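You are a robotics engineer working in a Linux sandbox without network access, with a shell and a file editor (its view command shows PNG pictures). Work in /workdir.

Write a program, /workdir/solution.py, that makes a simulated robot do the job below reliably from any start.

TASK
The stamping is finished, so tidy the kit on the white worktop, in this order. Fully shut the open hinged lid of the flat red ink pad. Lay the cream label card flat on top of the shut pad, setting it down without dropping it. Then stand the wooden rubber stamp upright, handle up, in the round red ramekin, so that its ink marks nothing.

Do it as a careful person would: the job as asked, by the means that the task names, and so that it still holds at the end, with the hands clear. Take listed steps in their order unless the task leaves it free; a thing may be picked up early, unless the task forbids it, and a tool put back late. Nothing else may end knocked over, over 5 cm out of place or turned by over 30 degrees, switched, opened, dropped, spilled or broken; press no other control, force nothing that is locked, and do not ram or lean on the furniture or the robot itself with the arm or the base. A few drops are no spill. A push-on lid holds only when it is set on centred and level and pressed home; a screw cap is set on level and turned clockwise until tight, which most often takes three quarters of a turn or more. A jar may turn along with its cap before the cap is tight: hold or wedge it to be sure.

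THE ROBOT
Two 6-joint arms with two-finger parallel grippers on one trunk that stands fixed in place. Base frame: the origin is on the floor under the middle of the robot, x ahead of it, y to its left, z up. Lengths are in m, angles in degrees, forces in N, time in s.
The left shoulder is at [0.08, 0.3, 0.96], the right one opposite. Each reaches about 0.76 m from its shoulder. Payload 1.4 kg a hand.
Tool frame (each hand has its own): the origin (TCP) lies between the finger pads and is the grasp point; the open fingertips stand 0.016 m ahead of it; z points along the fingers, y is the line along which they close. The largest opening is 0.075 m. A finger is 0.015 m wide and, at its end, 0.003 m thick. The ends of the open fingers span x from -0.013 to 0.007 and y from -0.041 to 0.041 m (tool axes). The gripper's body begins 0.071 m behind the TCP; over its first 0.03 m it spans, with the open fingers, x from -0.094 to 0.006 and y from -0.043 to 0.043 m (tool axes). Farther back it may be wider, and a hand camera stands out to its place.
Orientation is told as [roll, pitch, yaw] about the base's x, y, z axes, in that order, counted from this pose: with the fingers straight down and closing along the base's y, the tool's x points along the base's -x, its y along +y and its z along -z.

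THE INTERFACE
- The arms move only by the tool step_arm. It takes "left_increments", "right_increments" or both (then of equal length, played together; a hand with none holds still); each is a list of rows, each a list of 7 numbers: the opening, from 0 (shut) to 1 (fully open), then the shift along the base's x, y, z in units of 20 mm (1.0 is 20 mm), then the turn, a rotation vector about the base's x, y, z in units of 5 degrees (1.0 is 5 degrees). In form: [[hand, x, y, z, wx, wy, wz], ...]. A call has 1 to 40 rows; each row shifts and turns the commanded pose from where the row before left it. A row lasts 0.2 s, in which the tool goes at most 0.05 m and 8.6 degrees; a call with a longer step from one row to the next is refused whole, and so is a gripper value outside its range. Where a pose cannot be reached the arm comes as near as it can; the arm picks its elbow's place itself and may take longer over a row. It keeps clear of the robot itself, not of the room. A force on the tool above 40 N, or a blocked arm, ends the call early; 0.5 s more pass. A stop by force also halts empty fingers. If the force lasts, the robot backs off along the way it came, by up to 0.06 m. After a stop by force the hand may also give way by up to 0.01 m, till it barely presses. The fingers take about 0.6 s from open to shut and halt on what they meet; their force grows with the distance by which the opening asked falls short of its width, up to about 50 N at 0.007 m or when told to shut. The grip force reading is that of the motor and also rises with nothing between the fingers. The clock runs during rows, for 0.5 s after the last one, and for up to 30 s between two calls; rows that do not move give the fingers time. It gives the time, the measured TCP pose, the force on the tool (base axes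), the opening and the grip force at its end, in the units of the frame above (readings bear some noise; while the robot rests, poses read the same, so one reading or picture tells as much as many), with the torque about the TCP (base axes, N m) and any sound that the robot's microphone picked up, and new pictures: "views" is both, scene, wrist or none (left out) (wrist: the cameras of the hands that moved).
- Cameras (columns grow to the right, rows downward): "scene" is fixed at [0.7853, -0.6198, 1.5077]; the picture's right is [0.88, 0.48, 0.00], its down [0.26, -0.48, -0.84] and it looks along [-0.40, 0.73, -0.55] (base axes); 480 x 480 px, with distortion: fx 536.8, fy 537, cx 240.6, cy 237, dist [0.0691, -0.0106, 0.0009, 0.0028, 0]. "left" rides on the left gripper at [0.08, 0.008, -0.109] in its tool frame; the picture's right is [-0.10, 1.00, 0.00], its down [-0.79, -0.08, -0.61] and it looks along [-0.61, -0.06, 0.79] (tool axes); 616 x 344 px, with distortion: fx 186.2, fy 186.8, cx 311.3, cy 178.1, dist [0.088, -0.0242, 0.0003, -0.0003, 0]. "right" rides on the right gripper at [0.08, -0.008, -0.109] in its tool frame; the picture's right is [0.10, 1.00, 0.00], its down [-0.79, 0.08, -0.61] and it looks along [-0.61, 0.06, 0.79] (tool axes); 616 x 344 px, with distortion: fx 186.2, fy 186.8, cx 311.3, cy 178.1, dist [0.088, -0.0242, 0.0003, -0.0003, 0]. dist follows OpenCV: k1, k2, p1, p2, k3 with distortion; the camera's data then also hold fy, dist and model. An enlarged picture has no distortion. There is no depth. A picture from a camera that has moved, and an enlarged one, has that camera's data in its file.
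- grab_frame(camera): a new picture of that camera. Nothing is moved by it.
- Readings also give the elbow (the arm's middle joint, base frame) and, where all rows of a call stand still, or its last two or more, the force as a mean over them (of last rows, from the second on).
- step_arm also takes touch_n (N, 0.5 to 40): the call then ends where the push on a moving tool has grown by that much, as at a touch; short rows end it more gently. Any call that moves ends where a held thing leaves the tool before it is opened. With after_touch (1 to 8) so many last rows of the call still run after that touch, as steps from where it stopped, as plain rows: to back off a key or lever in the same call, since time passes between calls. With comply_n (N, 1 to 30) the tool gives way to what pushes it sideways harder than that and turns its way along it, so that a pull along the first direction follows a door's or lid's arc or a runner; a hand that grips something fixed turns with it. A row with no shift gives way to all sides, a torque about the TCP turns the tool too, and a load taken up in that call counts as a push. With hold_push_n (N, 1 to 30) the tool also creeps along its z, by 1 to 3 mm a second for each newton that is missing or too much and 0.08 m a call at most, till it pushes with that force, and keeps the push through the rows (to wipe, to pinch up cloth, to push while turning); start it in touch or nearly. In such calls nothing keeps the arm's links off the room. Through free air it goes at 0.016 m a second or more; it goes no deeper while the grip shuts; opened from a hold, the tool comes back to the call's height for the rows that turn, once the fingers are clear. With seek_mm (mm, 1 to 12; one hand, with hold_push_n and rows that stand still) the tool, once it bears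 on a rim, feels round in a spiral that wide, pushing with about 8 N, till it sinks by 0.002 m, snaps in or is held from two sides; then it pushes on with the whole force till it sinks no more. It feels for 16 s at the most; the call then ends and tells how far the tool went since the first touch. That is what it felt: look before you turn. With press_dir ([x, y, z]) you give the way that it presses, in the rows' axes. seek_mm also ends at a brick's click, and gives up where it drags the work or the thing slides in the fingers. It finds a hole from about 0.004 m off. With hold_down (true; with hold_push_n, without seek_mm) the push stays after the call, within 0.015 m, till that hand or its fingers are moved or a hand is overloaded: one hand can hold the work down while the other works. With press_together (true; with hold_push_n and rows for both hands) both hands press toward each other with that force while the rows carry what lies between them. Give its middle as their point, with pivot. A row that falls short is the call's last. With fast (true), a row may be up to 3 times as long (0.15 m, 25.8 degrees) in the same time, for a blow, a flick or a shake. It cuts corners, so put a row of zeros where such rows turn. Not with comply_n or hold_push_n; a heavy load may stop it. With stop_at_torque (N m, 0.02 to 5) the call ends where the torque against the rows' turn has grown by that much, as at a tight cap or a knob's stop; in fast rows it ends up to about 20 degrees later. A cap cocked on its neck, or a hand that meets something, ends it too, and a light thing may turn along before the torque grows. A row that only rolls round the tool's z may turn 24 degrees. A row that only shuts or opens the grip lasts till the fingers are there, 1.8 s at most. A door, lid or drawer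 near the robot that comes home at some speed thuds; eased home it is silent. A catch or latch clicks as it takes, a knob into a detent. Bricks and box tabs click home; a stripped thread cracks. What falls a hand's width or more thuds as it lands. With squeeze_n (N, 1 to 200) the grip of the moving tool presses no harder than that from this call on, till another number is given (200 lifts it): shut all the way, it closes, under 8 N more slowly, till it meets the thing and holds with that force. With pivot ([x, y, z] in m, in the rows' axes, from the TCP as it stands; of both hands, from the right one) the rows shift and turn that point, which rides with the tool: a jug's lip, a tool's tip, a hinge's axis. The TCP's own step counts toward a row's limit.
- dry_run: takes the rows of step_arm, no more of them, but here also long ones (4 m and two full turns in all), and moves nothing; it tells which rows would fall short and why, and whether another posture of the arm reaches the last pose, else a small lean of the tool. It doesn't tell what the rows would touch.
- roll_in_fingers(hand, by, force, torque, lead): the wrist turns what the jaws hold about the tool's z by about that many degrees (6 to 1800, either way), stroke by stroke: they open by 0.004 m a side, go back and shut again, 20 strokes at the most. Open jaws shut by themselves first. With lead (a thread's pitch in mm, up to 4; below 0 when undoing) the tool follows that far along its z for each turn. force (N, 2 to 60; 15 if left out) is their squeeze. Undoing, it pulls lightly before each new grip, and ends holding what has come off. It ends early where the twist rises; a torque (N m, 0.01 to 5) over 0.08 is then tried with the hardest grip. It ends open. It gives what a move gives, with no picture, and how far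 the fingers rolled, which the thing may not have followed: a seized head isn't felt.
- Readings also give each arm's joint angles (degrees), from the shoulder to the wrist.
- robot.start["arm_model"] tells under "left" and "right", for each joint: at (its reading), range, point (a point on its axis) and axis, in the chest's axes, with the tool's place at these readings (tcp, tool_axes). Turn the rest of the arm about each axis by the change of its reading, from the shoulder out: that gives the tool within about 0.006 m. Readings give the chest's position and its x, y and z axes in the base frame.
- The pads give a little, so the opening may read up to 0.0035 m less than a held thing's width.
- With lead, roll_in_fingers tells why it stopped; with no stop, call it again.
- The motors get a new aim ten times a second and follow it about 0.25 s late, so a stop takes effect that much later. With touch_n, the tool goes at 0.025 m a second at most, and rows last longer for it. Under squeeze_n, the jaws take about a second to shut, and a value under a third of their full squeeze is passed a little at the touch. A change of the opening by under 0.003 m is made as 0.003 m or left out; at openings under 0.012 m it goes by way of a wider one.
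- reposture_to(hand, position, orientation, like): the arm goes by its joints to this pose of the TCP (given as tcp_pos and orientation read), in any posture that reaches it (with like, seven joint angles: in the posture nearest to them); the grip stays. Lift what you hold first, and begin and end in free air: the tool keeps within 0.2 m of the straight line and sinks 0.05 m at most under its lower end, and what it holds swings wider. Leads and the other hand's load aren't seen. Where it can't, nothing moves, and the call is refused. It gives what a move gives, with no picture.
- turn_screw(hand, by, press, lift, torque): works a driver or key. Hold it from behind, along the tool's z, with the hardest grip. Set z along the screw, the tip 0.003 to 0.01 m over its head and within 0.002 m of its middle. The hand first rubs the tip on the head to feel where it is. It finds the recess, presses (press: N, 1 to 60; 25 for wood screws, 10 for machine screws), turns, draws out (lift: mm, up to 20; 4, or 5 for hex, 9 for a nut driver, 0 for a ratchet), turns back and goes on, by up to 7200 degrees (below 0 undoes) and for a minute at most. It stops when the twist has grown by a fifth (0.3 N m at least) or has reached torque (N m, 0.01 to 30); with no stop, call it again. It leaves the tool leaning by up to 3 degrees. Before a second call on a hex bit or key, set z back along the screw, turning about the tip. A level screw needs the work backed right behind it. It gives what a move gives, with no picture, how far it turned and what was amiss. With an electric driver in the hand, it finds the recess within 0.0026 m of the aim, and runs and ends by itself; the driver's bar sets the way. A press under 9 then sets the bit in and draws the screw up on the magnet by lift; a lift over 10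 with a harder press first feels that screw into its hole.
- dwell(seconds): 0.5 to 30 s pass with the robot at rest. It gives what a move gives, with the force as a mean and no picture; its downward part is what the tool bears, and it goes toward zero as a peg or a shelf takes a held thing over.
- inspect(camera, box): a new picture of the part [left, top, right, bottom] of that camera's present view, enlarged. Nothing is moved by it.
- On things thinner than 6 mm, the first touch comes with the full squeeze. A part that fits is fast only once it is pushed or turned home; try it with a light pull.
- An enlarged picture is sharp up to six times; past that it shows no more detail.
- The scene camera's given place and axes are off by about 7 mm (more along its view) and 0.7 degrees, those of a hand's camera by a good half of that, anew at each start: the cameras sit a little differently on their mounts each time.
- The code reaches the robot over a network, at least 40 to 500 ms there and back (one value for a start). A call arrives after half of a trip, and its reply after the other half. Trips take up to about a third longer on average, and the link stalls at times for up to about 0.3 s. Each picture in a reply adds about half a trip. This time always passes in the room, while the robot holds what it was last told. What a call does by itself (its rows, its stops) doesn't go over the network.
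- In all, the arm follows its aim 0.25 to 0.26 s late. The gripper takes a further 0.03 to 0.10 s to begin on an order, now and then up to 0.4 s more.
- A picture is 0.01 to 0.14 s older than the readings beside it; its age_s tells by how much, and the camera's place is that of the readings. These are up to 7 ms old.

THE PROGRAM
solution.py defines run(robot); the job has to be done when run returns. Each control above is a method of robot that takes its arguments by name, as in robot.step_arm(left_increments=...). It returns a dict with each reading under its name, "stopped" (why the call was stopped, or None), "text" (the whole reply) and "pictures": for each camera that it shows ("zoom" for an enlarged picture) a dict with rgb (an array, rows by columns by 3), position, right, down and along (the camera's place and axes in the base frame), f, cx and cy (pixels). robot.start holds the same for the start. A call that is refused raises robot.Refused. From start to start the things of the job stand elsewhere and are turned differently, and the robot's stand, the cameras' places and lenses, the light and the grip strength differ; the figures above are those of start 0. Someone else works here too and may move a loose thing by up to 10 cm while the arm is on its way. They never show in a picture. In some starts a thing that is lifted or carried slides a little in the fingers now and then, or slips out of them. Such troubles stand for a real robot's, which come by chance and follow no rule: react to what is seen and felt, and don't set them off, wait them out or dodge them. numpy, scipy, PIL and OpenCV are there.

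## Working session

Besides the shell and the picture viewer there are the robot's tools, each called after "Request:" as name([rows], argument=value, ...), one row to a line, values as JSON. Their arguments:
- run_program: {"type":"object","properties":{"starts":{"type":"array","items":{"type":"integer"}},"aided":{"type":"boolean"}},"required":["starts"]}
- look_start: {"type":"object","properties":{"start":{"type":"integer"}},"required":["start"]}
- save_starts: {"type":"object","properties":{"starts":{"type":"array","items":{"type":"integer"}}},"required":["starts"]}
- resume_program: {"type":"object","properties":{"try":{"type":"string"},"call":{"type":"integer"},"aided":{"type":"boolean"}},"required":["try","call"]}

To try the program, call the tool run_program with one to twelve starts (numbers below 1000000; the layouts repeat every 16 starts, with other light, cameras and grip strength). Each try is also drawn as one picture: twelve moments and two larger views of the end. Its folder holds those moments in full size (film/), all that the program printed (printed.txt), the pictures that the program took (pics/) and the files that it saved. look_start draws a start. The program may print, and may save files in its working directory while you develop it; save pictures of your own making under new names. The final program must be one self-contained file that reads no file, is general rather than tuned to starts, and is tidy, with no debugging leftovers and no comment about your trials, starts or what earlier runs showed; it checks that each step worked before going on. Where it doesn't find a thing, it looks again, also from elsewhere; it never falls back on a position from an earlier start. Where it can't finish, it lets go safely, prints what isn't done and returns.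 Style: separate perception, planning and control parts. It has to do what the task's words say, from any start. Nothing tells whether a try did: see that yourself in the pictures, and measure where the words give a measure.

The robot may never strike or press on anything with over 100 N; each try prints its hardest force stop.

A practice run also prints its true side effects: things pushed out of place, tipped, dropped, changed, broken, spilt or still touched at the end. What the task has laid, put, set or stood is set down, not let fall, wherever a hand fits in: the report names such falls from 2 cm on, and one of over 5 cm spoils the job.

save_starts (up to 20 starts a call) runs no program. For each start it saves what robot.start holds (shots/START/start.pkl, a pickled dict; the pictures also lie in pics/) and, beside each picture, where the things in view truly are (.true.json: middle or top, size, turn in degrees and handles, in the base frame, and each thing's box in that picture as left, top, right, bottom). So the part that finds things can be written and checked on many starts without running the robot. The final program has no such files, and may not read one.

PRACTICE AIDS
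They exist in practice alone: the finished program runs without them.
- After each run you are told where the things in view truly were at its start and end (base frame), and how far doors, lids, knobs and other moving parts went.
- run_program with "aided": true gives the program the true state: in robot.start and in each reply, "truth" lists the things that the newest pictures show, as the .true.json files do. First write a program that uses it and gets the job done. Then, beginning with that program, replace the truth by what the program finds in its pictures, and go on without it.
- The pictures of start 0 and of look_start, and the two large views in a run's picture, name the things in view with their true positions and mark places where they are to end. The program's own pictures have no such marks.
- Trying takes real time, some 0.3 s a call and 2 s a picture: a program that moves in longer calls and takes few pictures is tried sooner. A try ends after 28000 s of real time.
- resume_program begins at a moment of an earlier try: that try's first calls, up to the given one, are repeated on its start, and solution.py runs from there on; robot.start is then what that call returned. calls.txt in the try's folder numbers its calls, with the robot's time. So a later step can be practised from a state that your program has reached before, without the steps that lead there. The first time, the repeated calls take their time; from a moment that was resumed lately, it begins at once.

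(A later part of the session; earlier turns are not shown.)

```bash
cd /workdir && cat runs/034_start313/printed.txt; echo; head -c 6000 runs/034_start313/log.txt; echo; echo ---; head -50 runs/033_start313/calls.txt; echo; head -50 runs/034_start313/calls.txt; cat dev/path313.py
```

```text
Done: the pad is shut, the card lies on it and the stamp stands in the ramekin.
tip15 press27 drag39 drag58 pinch73 put85 grasp97 put109 review135 calls 142 sim 197s real 411s

     2     3s l glide tip[281, 298, 91] err[-0.7, -0.1, 0.9] w75.0 T pa(526,125,0,y174,t0) ra(467,304,0,y-135,t0) st(414,187,0,y179,t0) ca(538,-25,1,y38,t0) lid92.2
     3     5s l travel tip[320, 308, 262] err[-1.5, -0.1, 2.9] w75.0 T pa(526,125,0,y174,t0) ra(467,304,0,y-135,t0) st(414,187,0,y179,t0) ca(538,-25,1,y38,t0) lid92.2
     6     8s r glide tip[282, -297, 91] err[0.1, 0.7, 0.8] w75.0 T pa(526,125,0,y174,t0) ra(467,304,0,y-135,t0) st(414,187,0,y179,t0) ca(538,-25,1,y38,t0) lid92.2
     7    10s r travel tip[308, -194, 263] err[-2.0, 0.5, 4.1] w75.0 T pa(526,125,0,y174,t0) ra(467,304,0,y-135,t0) st(414,187,0,y179,t0) ca(538,-25,1,y38,t0) lid92.2
  v009 sc saw p-sce want prsce moved  E pa(534,125,-0,y174,t0) st(423,186,0,y-1,t0) ca(547,-25,0,y38,t0) lid91.7 e387
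  v010 le saw prsc- want prsce moved  E pa(533,123,0,y174,t0) ra(473,302,-0,y2,t0) st(421,185,0,y-1,t0) ca(546,-27,-0,y38,t0) lid92.4 e385
  v011 ri saw prsc- want prsce moved  E pa(528,125,0,y173,t0) ra(470,304,0,y2,t0) st(417,187,-0,y-2,t0) ca(539,-25,-0,y38,t0) lid92.5 e379
    12    19s l travel tip[351, 269, 195] err[2.7, 0.2, -1.7] w75.0 T pa(526,125,0,y174,t0) ra(467,304,0,y-135,t0) st(414,187,0,y179,t0) ca(538,-25,1,y38,t0) lid92.2
  v013 le saw prsc- want prsce moved  E pa(527,125,0,y173,t0) ra(469,304,-0,y3,t0) st(416,187,-0,y-2,t0) ca(538,-25,-0,y38,t0) lid92.6 e378
    14    23s l travel tip[468, 137, 175] err[-2.1, 1.0, -3.4] w75.0 T pa(526,125,0,y174,t0) ra(467,304,0,y-135,t0) st(414,187,0,y179,t0) ca(538,-25,1,y38,t0) lid92.2
  v015 le saw p-sce want prsce moved  E pa(528,127,0,y173,t0) ra(471,307,-0,y2,t0) st(417,190,-0,y-2,t0) ca(538,-23,-0,y37,t0) lid92.5 e378
== tip_lid 15
  v016 sc saw prsce want  moved  E pa(528,127,0,y173,t0) ra(471,306,-0,y1,t0) st(417,190,0,y-2,t0) ca(538,-23,-0,y38,t0) lid92.3 e379
  v017 ri saw prsc- want  moved  E pa(528,128,0,y173,t0) ra(471,307,-0,y1,t0) st(417,190,-0,y-2,t0) ca(538,-22,-0,y38,t0) lid92.6 e379
    18    26s l grip tip[469, 139, 176] err[-1.0, 0.7, -2.6] w0.0 T pa(526,125,0,y174,t0) ra(467,304,0,y-135,t0) st(414,187,0,y179,t0) ca(538,-25,1,y38,t0) lid92.2
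    19    31s l travel tip[494, 64, 133] err[-1.7, 0.2, 1.0] w0.0 T pa(526,125,0,y174,t0) ra(467,304,0,y-135,t0) st(414,187,0,y179,t0) ca(538,-25,1,y38,t0) lid92.2
  v020 le saw p--c- want p moved  E pa(528,128,0,y173,t0) ra(471,307,-0,y1,t0) st(417,191,-0,y-2,t0) ca(539,-22,-0,y38,t0) lid92.5 e380
    21    34s l glide tip[520, 67, 91] err[-0.8, 0.0, 0.8] w0.0 T pa(526,125,0,y174,t0) ra(467,304,0,y-135,t0) st(414,187,0,y179,t0) ca(538,-25,1,y38,t0) lid92.2
  v022 le saw p--c- want p moved  E pa(528,129,0,y173,t0) ra(470,307,-0,y1,t0) st(417,191,-0,y-2,t0) ca(539,-21,-0,y38,t0) lid92.5 e380
    23    36s l glide tip[520, 67, 66] err[-0.6, -0.6, -2.0] w0.0 T pa(526,125,0,y174,t0) ra(467,304,0,y-135,t0) st(414,187,0,y179,t0) ca(538,-25,1,y38,t0) lid92.2
  v024 le saw p--c- want p moved  E pa(528,129,0,y173,t0) ra(470,307,-0,y1,t0) st(417,191,-0,y-2,t0) ca(539,-21,-0,y38,t0) lid92.5 e380
    25    39s l brush tip[531, 141, 47] err[0.8, 0.8, -1.1] w0.0 T pa(526,125,0,y174,t0) ra(467,304,0,y-135,t0) st(414,187,0,y179,t0) ca(538,-25,1,y38,t0) lid3.8
    26    40s l glide tip[531, 140, 81] err[1.7, 0.6, -2.2] w0.0 T pa(526,125,0,y174,t0) ra(467,304,0,y-135,t0) st(414,187,0,y179,t0) ca(538,-25,1,y38,t0) lid3.6
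  v027 le saw p--c- want p moved  E pa(528,128,0,y173,t0) ra(470,308,-0,y1,t0) st(417,191,-0,y-2,t0) ca(539,-21,-0,y38,t0) lid3.5 e380
== press_lid 27
  v028 sc saw prsce want  moved  E pa(528,129,0,y173,t0) ra(471,307,-0,y1,t0) st(417,191,-0,y-2,t0) ca(539,-21,-0,y38,t0) lid3.7 e380
  v029 ri saw prsc- want  moved  E pa(528,129,0,y173,t0) ra(471,308,-0,y1,t0) st(417,191,-0,y-2,t0) ca(540,-21,-0,y38,t0) lid3.3 e380
    30    43s l travel tip[535, 149, 75] err[-0.0, 0.2, -0.7] w0.0 T pa(526,125,0,y174,t0) ra(467,304,0,y-135,t0) st(414,187,0,y179,t0) ca(538,-25,1,y38,t0) lid3.6
  v031 le saw p--c- want p moved  E pa(528,129,0,y173,t0) ra(470,308,-0,y1,t0) st(417,191,-0,y-2,t0) ca(539,-21,-0,y38,t0) lid3.4 e379
    32    45s l glide tip[535, 149, 32] err[1.4, 1.0, 1.6] w0.0 T pa(526,125,0,y174,t0) ra(467,304,0,y-135,t0) st(414,187,0,y179,t0) ca(538,-25,1,y38,t0) lid3.6
    34    47s l settle tip[534, 150, 30] err[-0.3, 1.5, -0.3] w0.0 T pa(526,125,0,y174,t0) ra(467,304,0,y-135,t0) st(414,187,0,y179,t0) ca(538,-25,1,y38,t0) lid3.6
  v035 le saw p--c- want p moved  E pa(527,129,0,y173,t0) ra(470,308,-0,y1,t0) st(417,191,-0,y-2,t0) ca(539,-21,-0,y38,t0) lid3.4 e379
    36    49s l press tip[534, 149, 24] err[0.4, 0.8, -0.5] w0.0 T pa(528,124,0,y174,t0) ra(467,304,0,y-135,t0) st(414,187,0,y179,t0) ca(538,-25,1,y38,t0) lid2.6
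      !! 37 click None
    37    50s l press tip[534, 149, 21] err[0.3, 1.1, -3.9] w0.0 T pa(528,124,0,y174,t0) ra(467,304,0,y-135,t0) st(414,187,0,y179,t0) ca(538,-25,1,y38,t0) lid-0.0
    38    52s l glide tip[535, 149, 70] err[0.3, -0.5, -1.2] w0.0 T pa(528,124,0,y174,t0) ra(467,304,0,y-135,t0) st(414,187,0,y179,t0) ca(538,-25,1,y38,t0) lid-0.0
  v039 le saw p--c- want p moved  E pa(529,128,0,y173,t0) ra(470,308,-0,y1,t0) st(417,191,-0,y-2,t0) ca(539,-21,-0,y38,t0) lid-0.0 e379
== drag_card 39
  v040 sc saw prs-e want  moved  E pa(529,127,0,y173,t0) ra(470,308,-0,y1,t0) st(417,191,-0,y-2,t0) ca(539,-21,-0,y38,t0) lid0.0 e379
  v041 ri saw prsc- want  moved  E pa(529,127,0,y174,t0) ra(470,308,-0,y0,t0) st(417,191,-0,y-2,t0) ca(539,-21,-0,y38,t0) lid-0.0 e379
    43    58s l grip tip[319, 306, 262] err[-2.9, -3.2, 2.6] w74.5 T pa(528,124,0,y174,t0) ra(467,304,0,y-135,t0) st(414,187,0,y179,t0) ca(538,-25,1,y38,t0) lid0.0
    43    58s l travel tip[319, 306, 262] err[-2.9, -3.2, 2.6] w74.5 T pa(528,124,0,y174,t0) ra(467,304,0,y-135,t0) st(414,187,0,y179,t0) ca(538,-25,1,y38,t0) lid0.0
    44    59s r grip tip[310, -193, 256] err[-2.1, 0.9, 4.6] w0.0 T pa(528,123,0,y174,t0) ra(467,304,0,y-135,t0) st(414,187,0,y179,t0) ca(538,-25,1,y38,t0) lid0.0
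    45    63s r travel tip[556, -19, 55] err[1.4, -0.8,
---
1 1.8 s step_arm
2 2.6 s reposture_to
3 4.8 s step_arm
4 4.9 s inspect
5 7.0 s step_arm
6 7.8 s reposture_to
7 10.3 s step_arm
8 10.4 s inspect
9 10.7 s grab_frame
10 11.9 s grab_frame
11 15.6 s grab_frame
12 18.4 s step_arm
13 18.5 s grab_frame
14 22.5 s step_arm
15 22.6 s grab_frame
16 23.2 s grab_frame
17 23.6 s inspect
18 26.2 s step_arm
19 31.3 s step_arm
20 31.3 s inspect
21 33.6 s step_arm
22 33.7 s inspect
23 35.6 s step_arm
24 35.7 s inspect
25 39.3 s step_arm
26 40.5 s step_arm
27 40.6 s inspect
28 42.4 s inspect
29 44.2 s step_arm
30 44.3 s inspect
31 44.7 s grab_frame
32 45.1 s inspect
33 49.7 s step_arm
34 49.8 s inspect
35 51.7 s step_arm
36 51.8 s inspect
37 53.3 s step_arm
38 53.4 s inspect
39 57.3 s step_arm
40 58.5 s step_arm
41 58.5 s inspect
42 59.0 s grab_frame
43 59.4 s inspect
44 61.2 s step_arm
45 61.4 s inspect
46 63.3 s step_arm
47 63.4 s inspect
48 65.1 s step_arm
49 66.5 s step_arm
50 68.7 s step_arm

1 1.8 s step_arm
2 2.6 s reposture_to
3 4.8 s step_arm
4 4.9 s inspect
5 7.0 s step_arm
6 7.8 s reposture_to
7 10.3 s step_arm
8 10.4 s inspect
9 10.7 s grab_frame
10 12.2 s grab_frame
11 15.7 s grab_frame
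12 18.8 s step_arm
13 18.9 s grab_frame
14 22.9 s step_arm
15 23.0 s grab_frame
16 23.5 s grab_frame
17 23.9 s inspect
18 26.5 s step_arm
19 31.4 s step_arm
20 31.5 s inspect
21 33.7 s step_arm
22 33.8 s inspect
23 35.6 s step_arm
24 35.6 s inspect
25 39.2 s step_arm
26 40.4 s step_arm
27 40.5 s inspect
28 40.9 s grab_frame
29 41.4 s inspect
30 43.2 s step_arm
31 43.3 s inspect
32 45.2 s step_arm
33 46.2 s step_arm
34 47.2 s step_arm
35 47.3 s inspect
36 49.0 s step_arm
37 50.4 s step_arm
38 52.4 s step_arm
39 52.5 s inspect
40 52.9 s grab_frame
41 53.4 s inspect
42 57.0 s step_arm
43 58.2 s step_arm
44 59.4 s step_arm
45 62.6 s step_arm
46 62.7 s inspect
47 64.8 s step_arm
48 65.8 s step_arm
49 66.8 s step_arm
50 67.8 s step_arm
from rp import *
import json,glob,os
start=read('034_start313')[0][2]; eyes=Eyes(Fake(start)); b=eyes.belief
for f in sorted(glob.glob('/workdir/runs/033_start313/pics/*_scene.png'))[:11]:
    pic=dict(start['pictures']['scene']); pic['rgb']=cv2.imread(f)[...,::-1].copy()
    if 'pad' in b.things: eyes.forget(['pad'])
    seen=eyes.study(View('scene',pic),THINGS); print(os.path.basename(f)[:3],'pad' in seen,est(b).split(' ra')[0],est(b).split()[-1])
```

```bash
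cd /workdir && cat src/26_eyes.py src/40_control.py
```

```text
# ======================================================================================
# Perception: looking
# ======================================================================================

SEARCH_RADIUS = 0.18
CONVINCING = 15  # the least merit of a fit that may overrule what is known
FREE_DEPTH = 0.33  # the strip of the worktop that the arms work on


class Eyes:
    """Takes pictures, finds the things in them and keeps the belief up to date."""

    def __init__(self, robot):
        self.robot, self.belief = robot, Belief(robot.start)
        self.cameras = {name: robot.start["pictures"][name] for name in ("scene", *SIDES)}
        self.fingers_seen, self.moved, self.sightings = set(), set(), Counter()

    def sure_of(self, name):
        """Whether two pictures have agreed on a thing, so that it is not taken for a look-alike."""
        return self.sightings[name] >= 2

    def forget(self, names):
        """Have things sought all over the worktop again."""
        for name in names:
            self.sightings[name] = 0

    def look(self, camera, sought=(), doubted=()):
        """Study a whole picture; returns the names of the things seen."""
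        self.cameras[camera] = self.robot.grab_frame(camera=camera)["pictures"][camera]
        return self.study(View(camera, self.cameras[camera]), sought, doubted)

    def zoom(self, camera, place, sought=(), doubted=(), half_width=0.14):
        """Study an enlarged picture of the surroundings of a place, if the camera has it in view."""
        view = self._enlarged(camera, place, half_width)
        return self.study(view, sought, doubted) if view else set()

    def measure_fingers(self, side):
        """Find a hand's open fingertips in its picture: they tell how its camera is mounted."""
        if side in self.fingers_seen:
            return
        view = self._enlarged(side, apply(self.belief.hand(side), (-0.006, 0, 0.006)), 0.034)
        self.belief.expect_fingers(side)
        fit = self._fit(view, "fingers", "fingers")
        if fit and fit.coverage > 0.85 and not self.belief.misfits(view, {"fingers": fit}):
            self.belief.learn(view, {"fingers": fit})
            self.fingers_seen.add(side)

    def _enlarged(self, camera, place, half_width):
        belief, lens = self.belief, self.cameras[camera]
        given = camera_pose(lens) if camera == "scene" else belief.readings[camera] @ belief.mounts[camera]
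        x, y, depth = apply(inverse(belief.camera(camera, given)), place)
        size = np.array(lens["rgb"].shape[1::-1])
        pixel = np.array([x, y]) / max(depth, 1e-3) * lens["f"] + (lens["cx"], lens["cy"])
        if depth < 0.05 or (pixel < 0).any() or (pixel > size).any():
            return None
        window = size * min(1, 2 * half_width * lens["f"] / depth / size.min())
        corner = np.clip(pixel - window / 2, 0, size - window)
        reply = self.robot.inspect(camera=camera, box=[int(v) for v in (*corner, *(corner + window))])
        return View(camera, reply["pictures"]["zoom"])

    def study(self, view, sought=(), doubted=()):
        """Follow the known things in a view.

        Only a thing that is sought, or doubted and due to show, is searched for and may be placed afresh.
        """
        belief, fits, guesses = self.belief, {}, {}
        camera = belief.camera(view.camera, view.given)
        wanted = {*sought, *(name for name in doubted if view.shows(view.pixels_of(camera, belief.place(name))))}
        over_worktop = camera[0, 3] > (belief.place("edge")[0] if "edge" in belief.things else 0.40)
        for name in (*THINGS, "edge") if over_worktop else THINGS:
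            fit = self._fit(view, name, name) if name in belief.things else None
            plain = fit and fit.agreement > (0.92 if belief.things[name].angle else 0.85) and fit.coverage > 0.5
            if name in wanted and not (plain and self.sure_of(name)):
                coverage = 0.3 if name == "edge" else 0.5 if name in sought and self.sure_of(name) else 0.72
                found, guess = self._search(view, name, coverage)
                if found and not (fit and 1.25 * fit.merit > found.merit):
                    fit, guesses[name] = found, guess
            if fit and fit.agreement > 0.7 and fit.coverage > 0.3:
                fits[name] = fit
        seen = self._take_in(view, fits, guesses, wanted)
        self.sightings.update(seen)
        pink = cv2.erode(view.colours["pink"], np.ones((3, 3)))
        belief.pink_votes += sample(pink, view.pixels_of(camera, SEARCH_AREA)) > 0.7
        return seen

    def _take_in(self, view, fits, guesses, wanted):
        """Learn from the fits; a wanted thing that is new or plainly elsewhere is placed afresh."""
        belief = self.belief
        known = {name: fit for name, fit in fits.items() if name in belief.things}
        odd = belief.misfits(view, known)
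        belief.learn(view, {name: fit for name, fit in known.items() if name not in odd})
        plain = {name for name, fit in known.items()
                 if fit.merit > CONVINCING and (name in guesses or fit.coverage * fit.agreement > 0.55)}
        fresh = {name: fit for name, fit in fits.items() if name not in known or name in plain & wanted & set(odd)}
        before = {name: belief.pose(name) for name in fresh if name in known}
        for name in fresh:
            if name in guesses:
                belief.expect(name, *guesses[name])
                self.sightings[name] *= self.sure_of(name)
            else:
                belief.unsettle(name)
        belief.learn(view, fresh)
        self.moved |= {name for name, pose in before.items() if belief.has_left(name, pose, 0.005, 6)}
        return set(fits) - (set(odd) - set(fresh))

    def _fit(self, view, name, slot):
        """Fit a thing's shape, starting from where the belief has it under the slot's name."""
        others = [other for other in THINGS if name != "fingers" and other != name and other in self.belief.things]
        screens = [screen for other in others for screen in self._screens(view, other, name, self.belief.place(slot))]
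        return fit_shape(view, SHAPES[name], *self.belief.forecast(view, slot), screens)

    def _screens(self, view, other, name, place):
        """The parts of the picture in which another thing spoils the outline of the thing at a place."""
        belief, shape = self.belief, SHAPES[other]
        camera, offset = belief.camera(view.camera, view.given), belief.place(other) - place
        pose = inverse(camera) @ belief.pose(other)
        parts = shape.silhouettes(view, pose, belief.angle(other))
        if shape.hole is not None and np.linalg.norm(offset[:2]) < 0.025 and place[2] < RAMEKIN_HEIGHT:
            return [Wall(part, Silhouette(view, pose, shape.hole)) for part in parts]
        nearer = np.linalg.norm(pose[:3, 3]) < np.linalg.norm(place - camera[:3, 3])
        in_front = offset[2] > 0 if abs(offset[2]) > 0.004 else nearer
        return parts if in_front or shape.colour == SHAPES[name].colour else []

    def _search(self, view, name, coverage):
        """The best convincing fit anywhere that the thing can be, and the guess that led to it."""
        best = (None, None)
        for guess in self._guesses(view, name):
            self.belief.expect("guess", *guess)
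            fit = self._fit(view, name, "guess")
            if (fit and fit.agreement > 0.78 and fit.coverage > coverage and not (best[0] and best[0].merit > fit.merit)
                    and not self.belief.misfits(view, {"guess": fit}) and not self._look_alike(view, name, guess[0])):
                best = (fit, guess)
        return best

    def _look_alike(self, view, name, pose):
        """Whether a newly found card or stamp lacks the white worktop around it."""
        if name not in ("card", "stamp") or self.sure_of(name) or pose[2, 3] > 0.004:
            return False
        ring = lathe((0.06, 0)) + pose[:3, 3]
        if "edge" in self.belief.things:
            ring = ring[ring[:, 0] > self.belief.place("edge")[0]]
        return view.white_share(self.belief.camera(view.camera, view.given), ring) < 0.42

    def _guesses(self, view, name):
        """Poses, each with a lid angle and a holder, from which to try a fit."""
        belief, known = self.belief, self.belief.things.get(name)
        camera = belief.camera(view.camera, view.given)
        if name == "edge":
            return likely_edge(view, camera)
        if known and known.holder:
            hand = belief.hand(known.holder)
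            return [(shifted(hand @ frame(rotation(LEFT * turn)) @ belief.grip(name), -UP * sunk), 0, known.holder)
                    for turn in (0, -14, 14) for sunk in (0, 0.008)]
        guesses = likely_places(view, camera, SHAPES[name], self._postures(name), self._area(name))
        for number, (pose, angle) in enumerate(guesses):
            if known and angle < 45:
                turn = yaw_of(belief.pose(name)) - yaw_of(pose)
                guesses[number] = pose @ standing((0, 0, 0), turn - wrapped(turn, min(SHAPES[name].period, 180))), angle
        if name == "stamp" and known and "ramekin" in belief.things:
            guesses += [(standing(belief.place("ramekin") + UP * RAMEKIN_FLOOR, yaw), 0) for yaw in range(0, 180, 45)]
        return guesses

    def _postures(self, name):
        """How a thing may stand on the worktop, each way with its lid angle."""
        belief, known = self.belief, self.belief.things.get(name)
        if name != "pad" or known and not known.angle:
            return [(np.eye(4), 0)]
        if self.sure_of(name) and belief.angle_spread(name) < 5:
            return [(np.eye(4), belief.angle(name))]
        return [(np.eye(4), angle) for angle in ((92, 2, 60, 125) if known else (92,))]

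    def _area(self, name):
        """The places where a thing may stand, each at the height of what is there to stand on."""
        belief, area = self.belief, SEARCH_AREA.copy()
        if "edge" in belief.things:
            inside = apply(inverse(belief.pose("edge")), area)[:, 0]
            area = area[(inside > -0.008) & (inside < FREE_DEPTH)]
        if self.sure_of(name):
            area = area[np.linalg.norm(area[:, :2] - belief.place(name)[:2], axis=1) < SEARCH_RADIUS]
        if name == "card" and "pad" in belief.things and belief.angle("pad") < 45:
            area[(abs(apply(inverse(belief.pose("pad")), area)[:, :2]) < PAD_HALF).all(1), 2] = PAD_HEIGHT
        if name == "stamp" and "ramekin" in belief.things:
            area[np.linalg.norm(area - belief.place("ramekin"), axis=1) < 0.03, 2] = RAMEKIN_FLOOR
        return area


# ======================================================================================
# Control
# ======================================================================================

JOINT_STIFFNESS = np.array([80, 80, 80, 10, 10, 10])  # N m per radian
USUAL_LAG = np.array([0.2, 0.55, 0.5, 0.4, 0.3, 0.3])  # degrees that a moving joint trails its command
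LARGEST_LAG = 2.2


class Arm:
    """Moves one soft arm: it leads each joint by the lag that it has shown and by the load that it is to bear."""

    def __init__(self, robot, belief, side):
        self.robot, self.belief, self.side, self.model = robot, belief, side, belief.arms[side]
        self.opening, self.width, self.clicked = FULL_OPENING, FULL_OPENING, False
        self.lag = np.array([-USUAL_LAG, USUAL_LAG])
        self.reply = robot.start
        self._start_afresh()

    @property
    def pose(self):
        return self.belief.hand(self.side)

    @property
    def tip(self):
        return apply(self.pose, TIP)

    @property
    def aimed(self):
        return self.belief.hand(self.side, self.model.pose(self.target))

    def _start_afresh(self):
        """Take the present reading for the robot's command, which is not known at first or after a stop."""
        self.command, self.target, self.lead = self.belief.readings[self.side], self._read_joints(), np.zeros(6)
        self.command_known = False

    def _restate_command(self):
        """Give the robot the command outright, so that later rows start from a known pose."""
        orientation = Rotation.from_matrix(self.command[:3, :3] @ FINGERS_DOWN).as_euler("xyz", degrees=True)
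        with suppress(self.robot.Refused):
            self._take_reply(self.robot.reposture_to(
                hand=self.side, position=self.command[:3, 3].tolist(), orientation=orientation.tolist(),
                like=self.reply[self.side + "_joint angles"]))
            self.command_known = True

    def _take_reply(self, reply):
        for side in SIDES:
            self.belief.moved_to(side, read_pose(reply, side))
        self.reply, self.width = reply, reply[self.side + "_grip_width"]
        self.clicked |= "click" in str(reply.get("heard"))
        if reply["stopped"] or any("out of reach" in key for key in reply):
            self._start_afresh()
            raise Interrupted(reply["stopped"] or "the arm fell short")

    def _read_joints(self):
        return self.model.joints(self.belief.readings[self.side])

    def _joints_for(self, pose):
        return self.model.joints(self.belief.reading_for(self.side, pose))

    def _aim(self, joints, push=0.0):
        """The joint command that brings the arm to these angles with the tips pushing down so hard."""
        self.lead = np.clip(self.lead + 2 * (joints - self.target), *self.lag)
        self.target = joints
        tool, points, ways = self.model.chain(joints)
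        torques = (np.cross(apply(tool, TIP) - points, -UP * push) * ways).sum(1)
        aim = joints + self.lead + np.degrees(torques / JOINT_STIFFNESS)
        return np.clip(aim, self.model.low - (0, 0, 6, 0, 0, 0) + 1, self.model.high - 1)

    def _play(self, aims, openings=None, **options):
        """Send joint commands as rows, split where a step would be too long."""
        rows = []
        for aim, opening in zip(aims, [self.opening] * len(aims) if openings is None else openings):
            goal = self.model.pose(aim)
            shift = goal[:3, 3] - self.command[:3, 3]
            turn = rotation_vector(goal[:3, :3] @ self.command[:3, :3].T)
            count = int(max(np.linalg.norm(shift) / 0.04, np.linalg.norm(turn) / 8)) + 1
            rows += [np.r_[opening / FULL_OPENING, shift / count / 0.02, turn / count / 5].tolist()] * count
            self.command, self.opening = goal, opening
        for first in range(0, len(rows), 40):
            self._take_reply(self.robot.step_arm(**{self.side + "_increments": rows[first:first + 40]}, **options))

    def _play_free(self, targets):
        """Move through free air and learn how far each joint trails in the direction that it last went."""
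        before, aims = self._read_joints(), [self._aim(joints) for joints in targets]
        self._play(aims + aims[-1:])
        if not self.command_known:
            return self._restate_command()
        now = self._read_joints()
        trail = np.clip(aims[-1] - now, -LARGEST_LAG, LARGEST_LAG)
        went = np.array([before - now, now - before]) > 0.15
        self.lag += 0.6 * (trail - self.lag) * (went & np.isclose(self.lead, self.lag))
        self.lag = np.array([np.min([*self.lag, trail], axis=0), np.max([*self.lag, trail], axis=0)])

    def _line(self, start, goal, step):
        distance, turn = gap_between(start, goal)
        count = int(max(distance / step, turn / min(7, 400 * step))) + 1
        return [self._joints_for(between(start, goal, k / count)) for k in range(1, count + 1)]

    def _lines(self, poses, step):
        return [joints for ends in zip([self.aimed, *poses], poses) for joints in self._line(*ends, step)]

    def travel(self, goal, opening):
        """Take the empty hand to a pose through free air; the fingers shut before the way or open after it."""
        if opening < self.opening:
            self.grip(opening)
        targets = [self.target]
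        for waypoint in Space(self.belief, self.side).way(goal, self.opening):
            distance, turn = gap_between(self.model.pose(targets[-1]), self.model.pose(waypoint))
            count = int(max(distance / 0.03, turn / 7, abs(waypoint - targets[-1]).max() / 6)) + 1
            targets += list(np.linspace(targets[-1], waypoint, count + 1)[1:])
        self._play_free(targets[1:])
        if opening > self.opening:
            self.grip(opening)

    def glide(self, *poses, step=0.015):
        """Move through poses on straight lines in free air, so far a row."""
        self._play_free(self._lines(poses, step))

    def brush(self, *poses, step=0.006):
        """Move through poses on straight lines where the hand may touch something."""
        aims = [self._aim(joints) for joints in self._lines(poses, step)]
        self._play(aims + aims[-1:])

    def settle(self, pose, step=0.015, tolerance=0.0015):
        """Move to a pose and lead the joints on till the readings agree with it."""
        self.glide(pose, step=step)
        for _ in range(5):
            distance, turn = gap_between(self.pose, pose)
            if distance < tolerance and turn < 0.8:
                break
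            error = self.target - self._read_joints()
            self.lead = np.select([error < -0.06, error > 0.06], list(self.lag), self.lead)
            self._play_free([self.target])

    def grip(self, opening, rows=1, toward=None, **options):
        """Open or shut the fingers over so many rows, moving toward a pose meanwhile if one is given."""
        start, shares = self.aimed, np.r_[np.linspace(0, 1, rows + 1)[1:], 1, 1]
        aims = [self._aim(self.target if toward is None else self._joints_for(between(start, toward, share)))
                for share in shares]
        self._play(aims, np.interp(shares, (0, 1), (min(self.opening, self.width), opening)), **options)

    def wait(self, seconds):
        self._play([self._aim(self.target)] * int(seconds * 5))

    def press(self, pose, force):
        """Bring the fingertips to a pose close by and push down there."""
        joints = self._joints_for(pose)
        self._play([self._aim(joints, force * share) for share in (0.4, 0.8, 1, 1)])

    def slide(self, shift, force, tolerance=0.0015):
        """Draw the pressing fingertips along a level shift; returns how far they went."""
        start, wanted = self.tip, shift
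        for _ in range(6):
            aims = [self._aim(joints, force) for joints in self._lines([shifted(self.aimed, wanted)], 0.008)]
            self._play(aims + aims[-1:])
            wanted = (start + shift - self.tip) * (1, 1, 0)
            if np.linalg.norm(wanted) < tolerance:
                break
            wanted *= min(0.8, 0.02 / np.linalg.norm(wanted))
        return (self.tip - start) * (1, 1, 0)

    def lift_off(self, height):
        """Take the load off without moving the fingertips, then raise them."""
        self.target, self.lead = self._read_joints(), np.zeros(6)
        self.glide(shifted(self.pose, UP * height), step=0.01)
```

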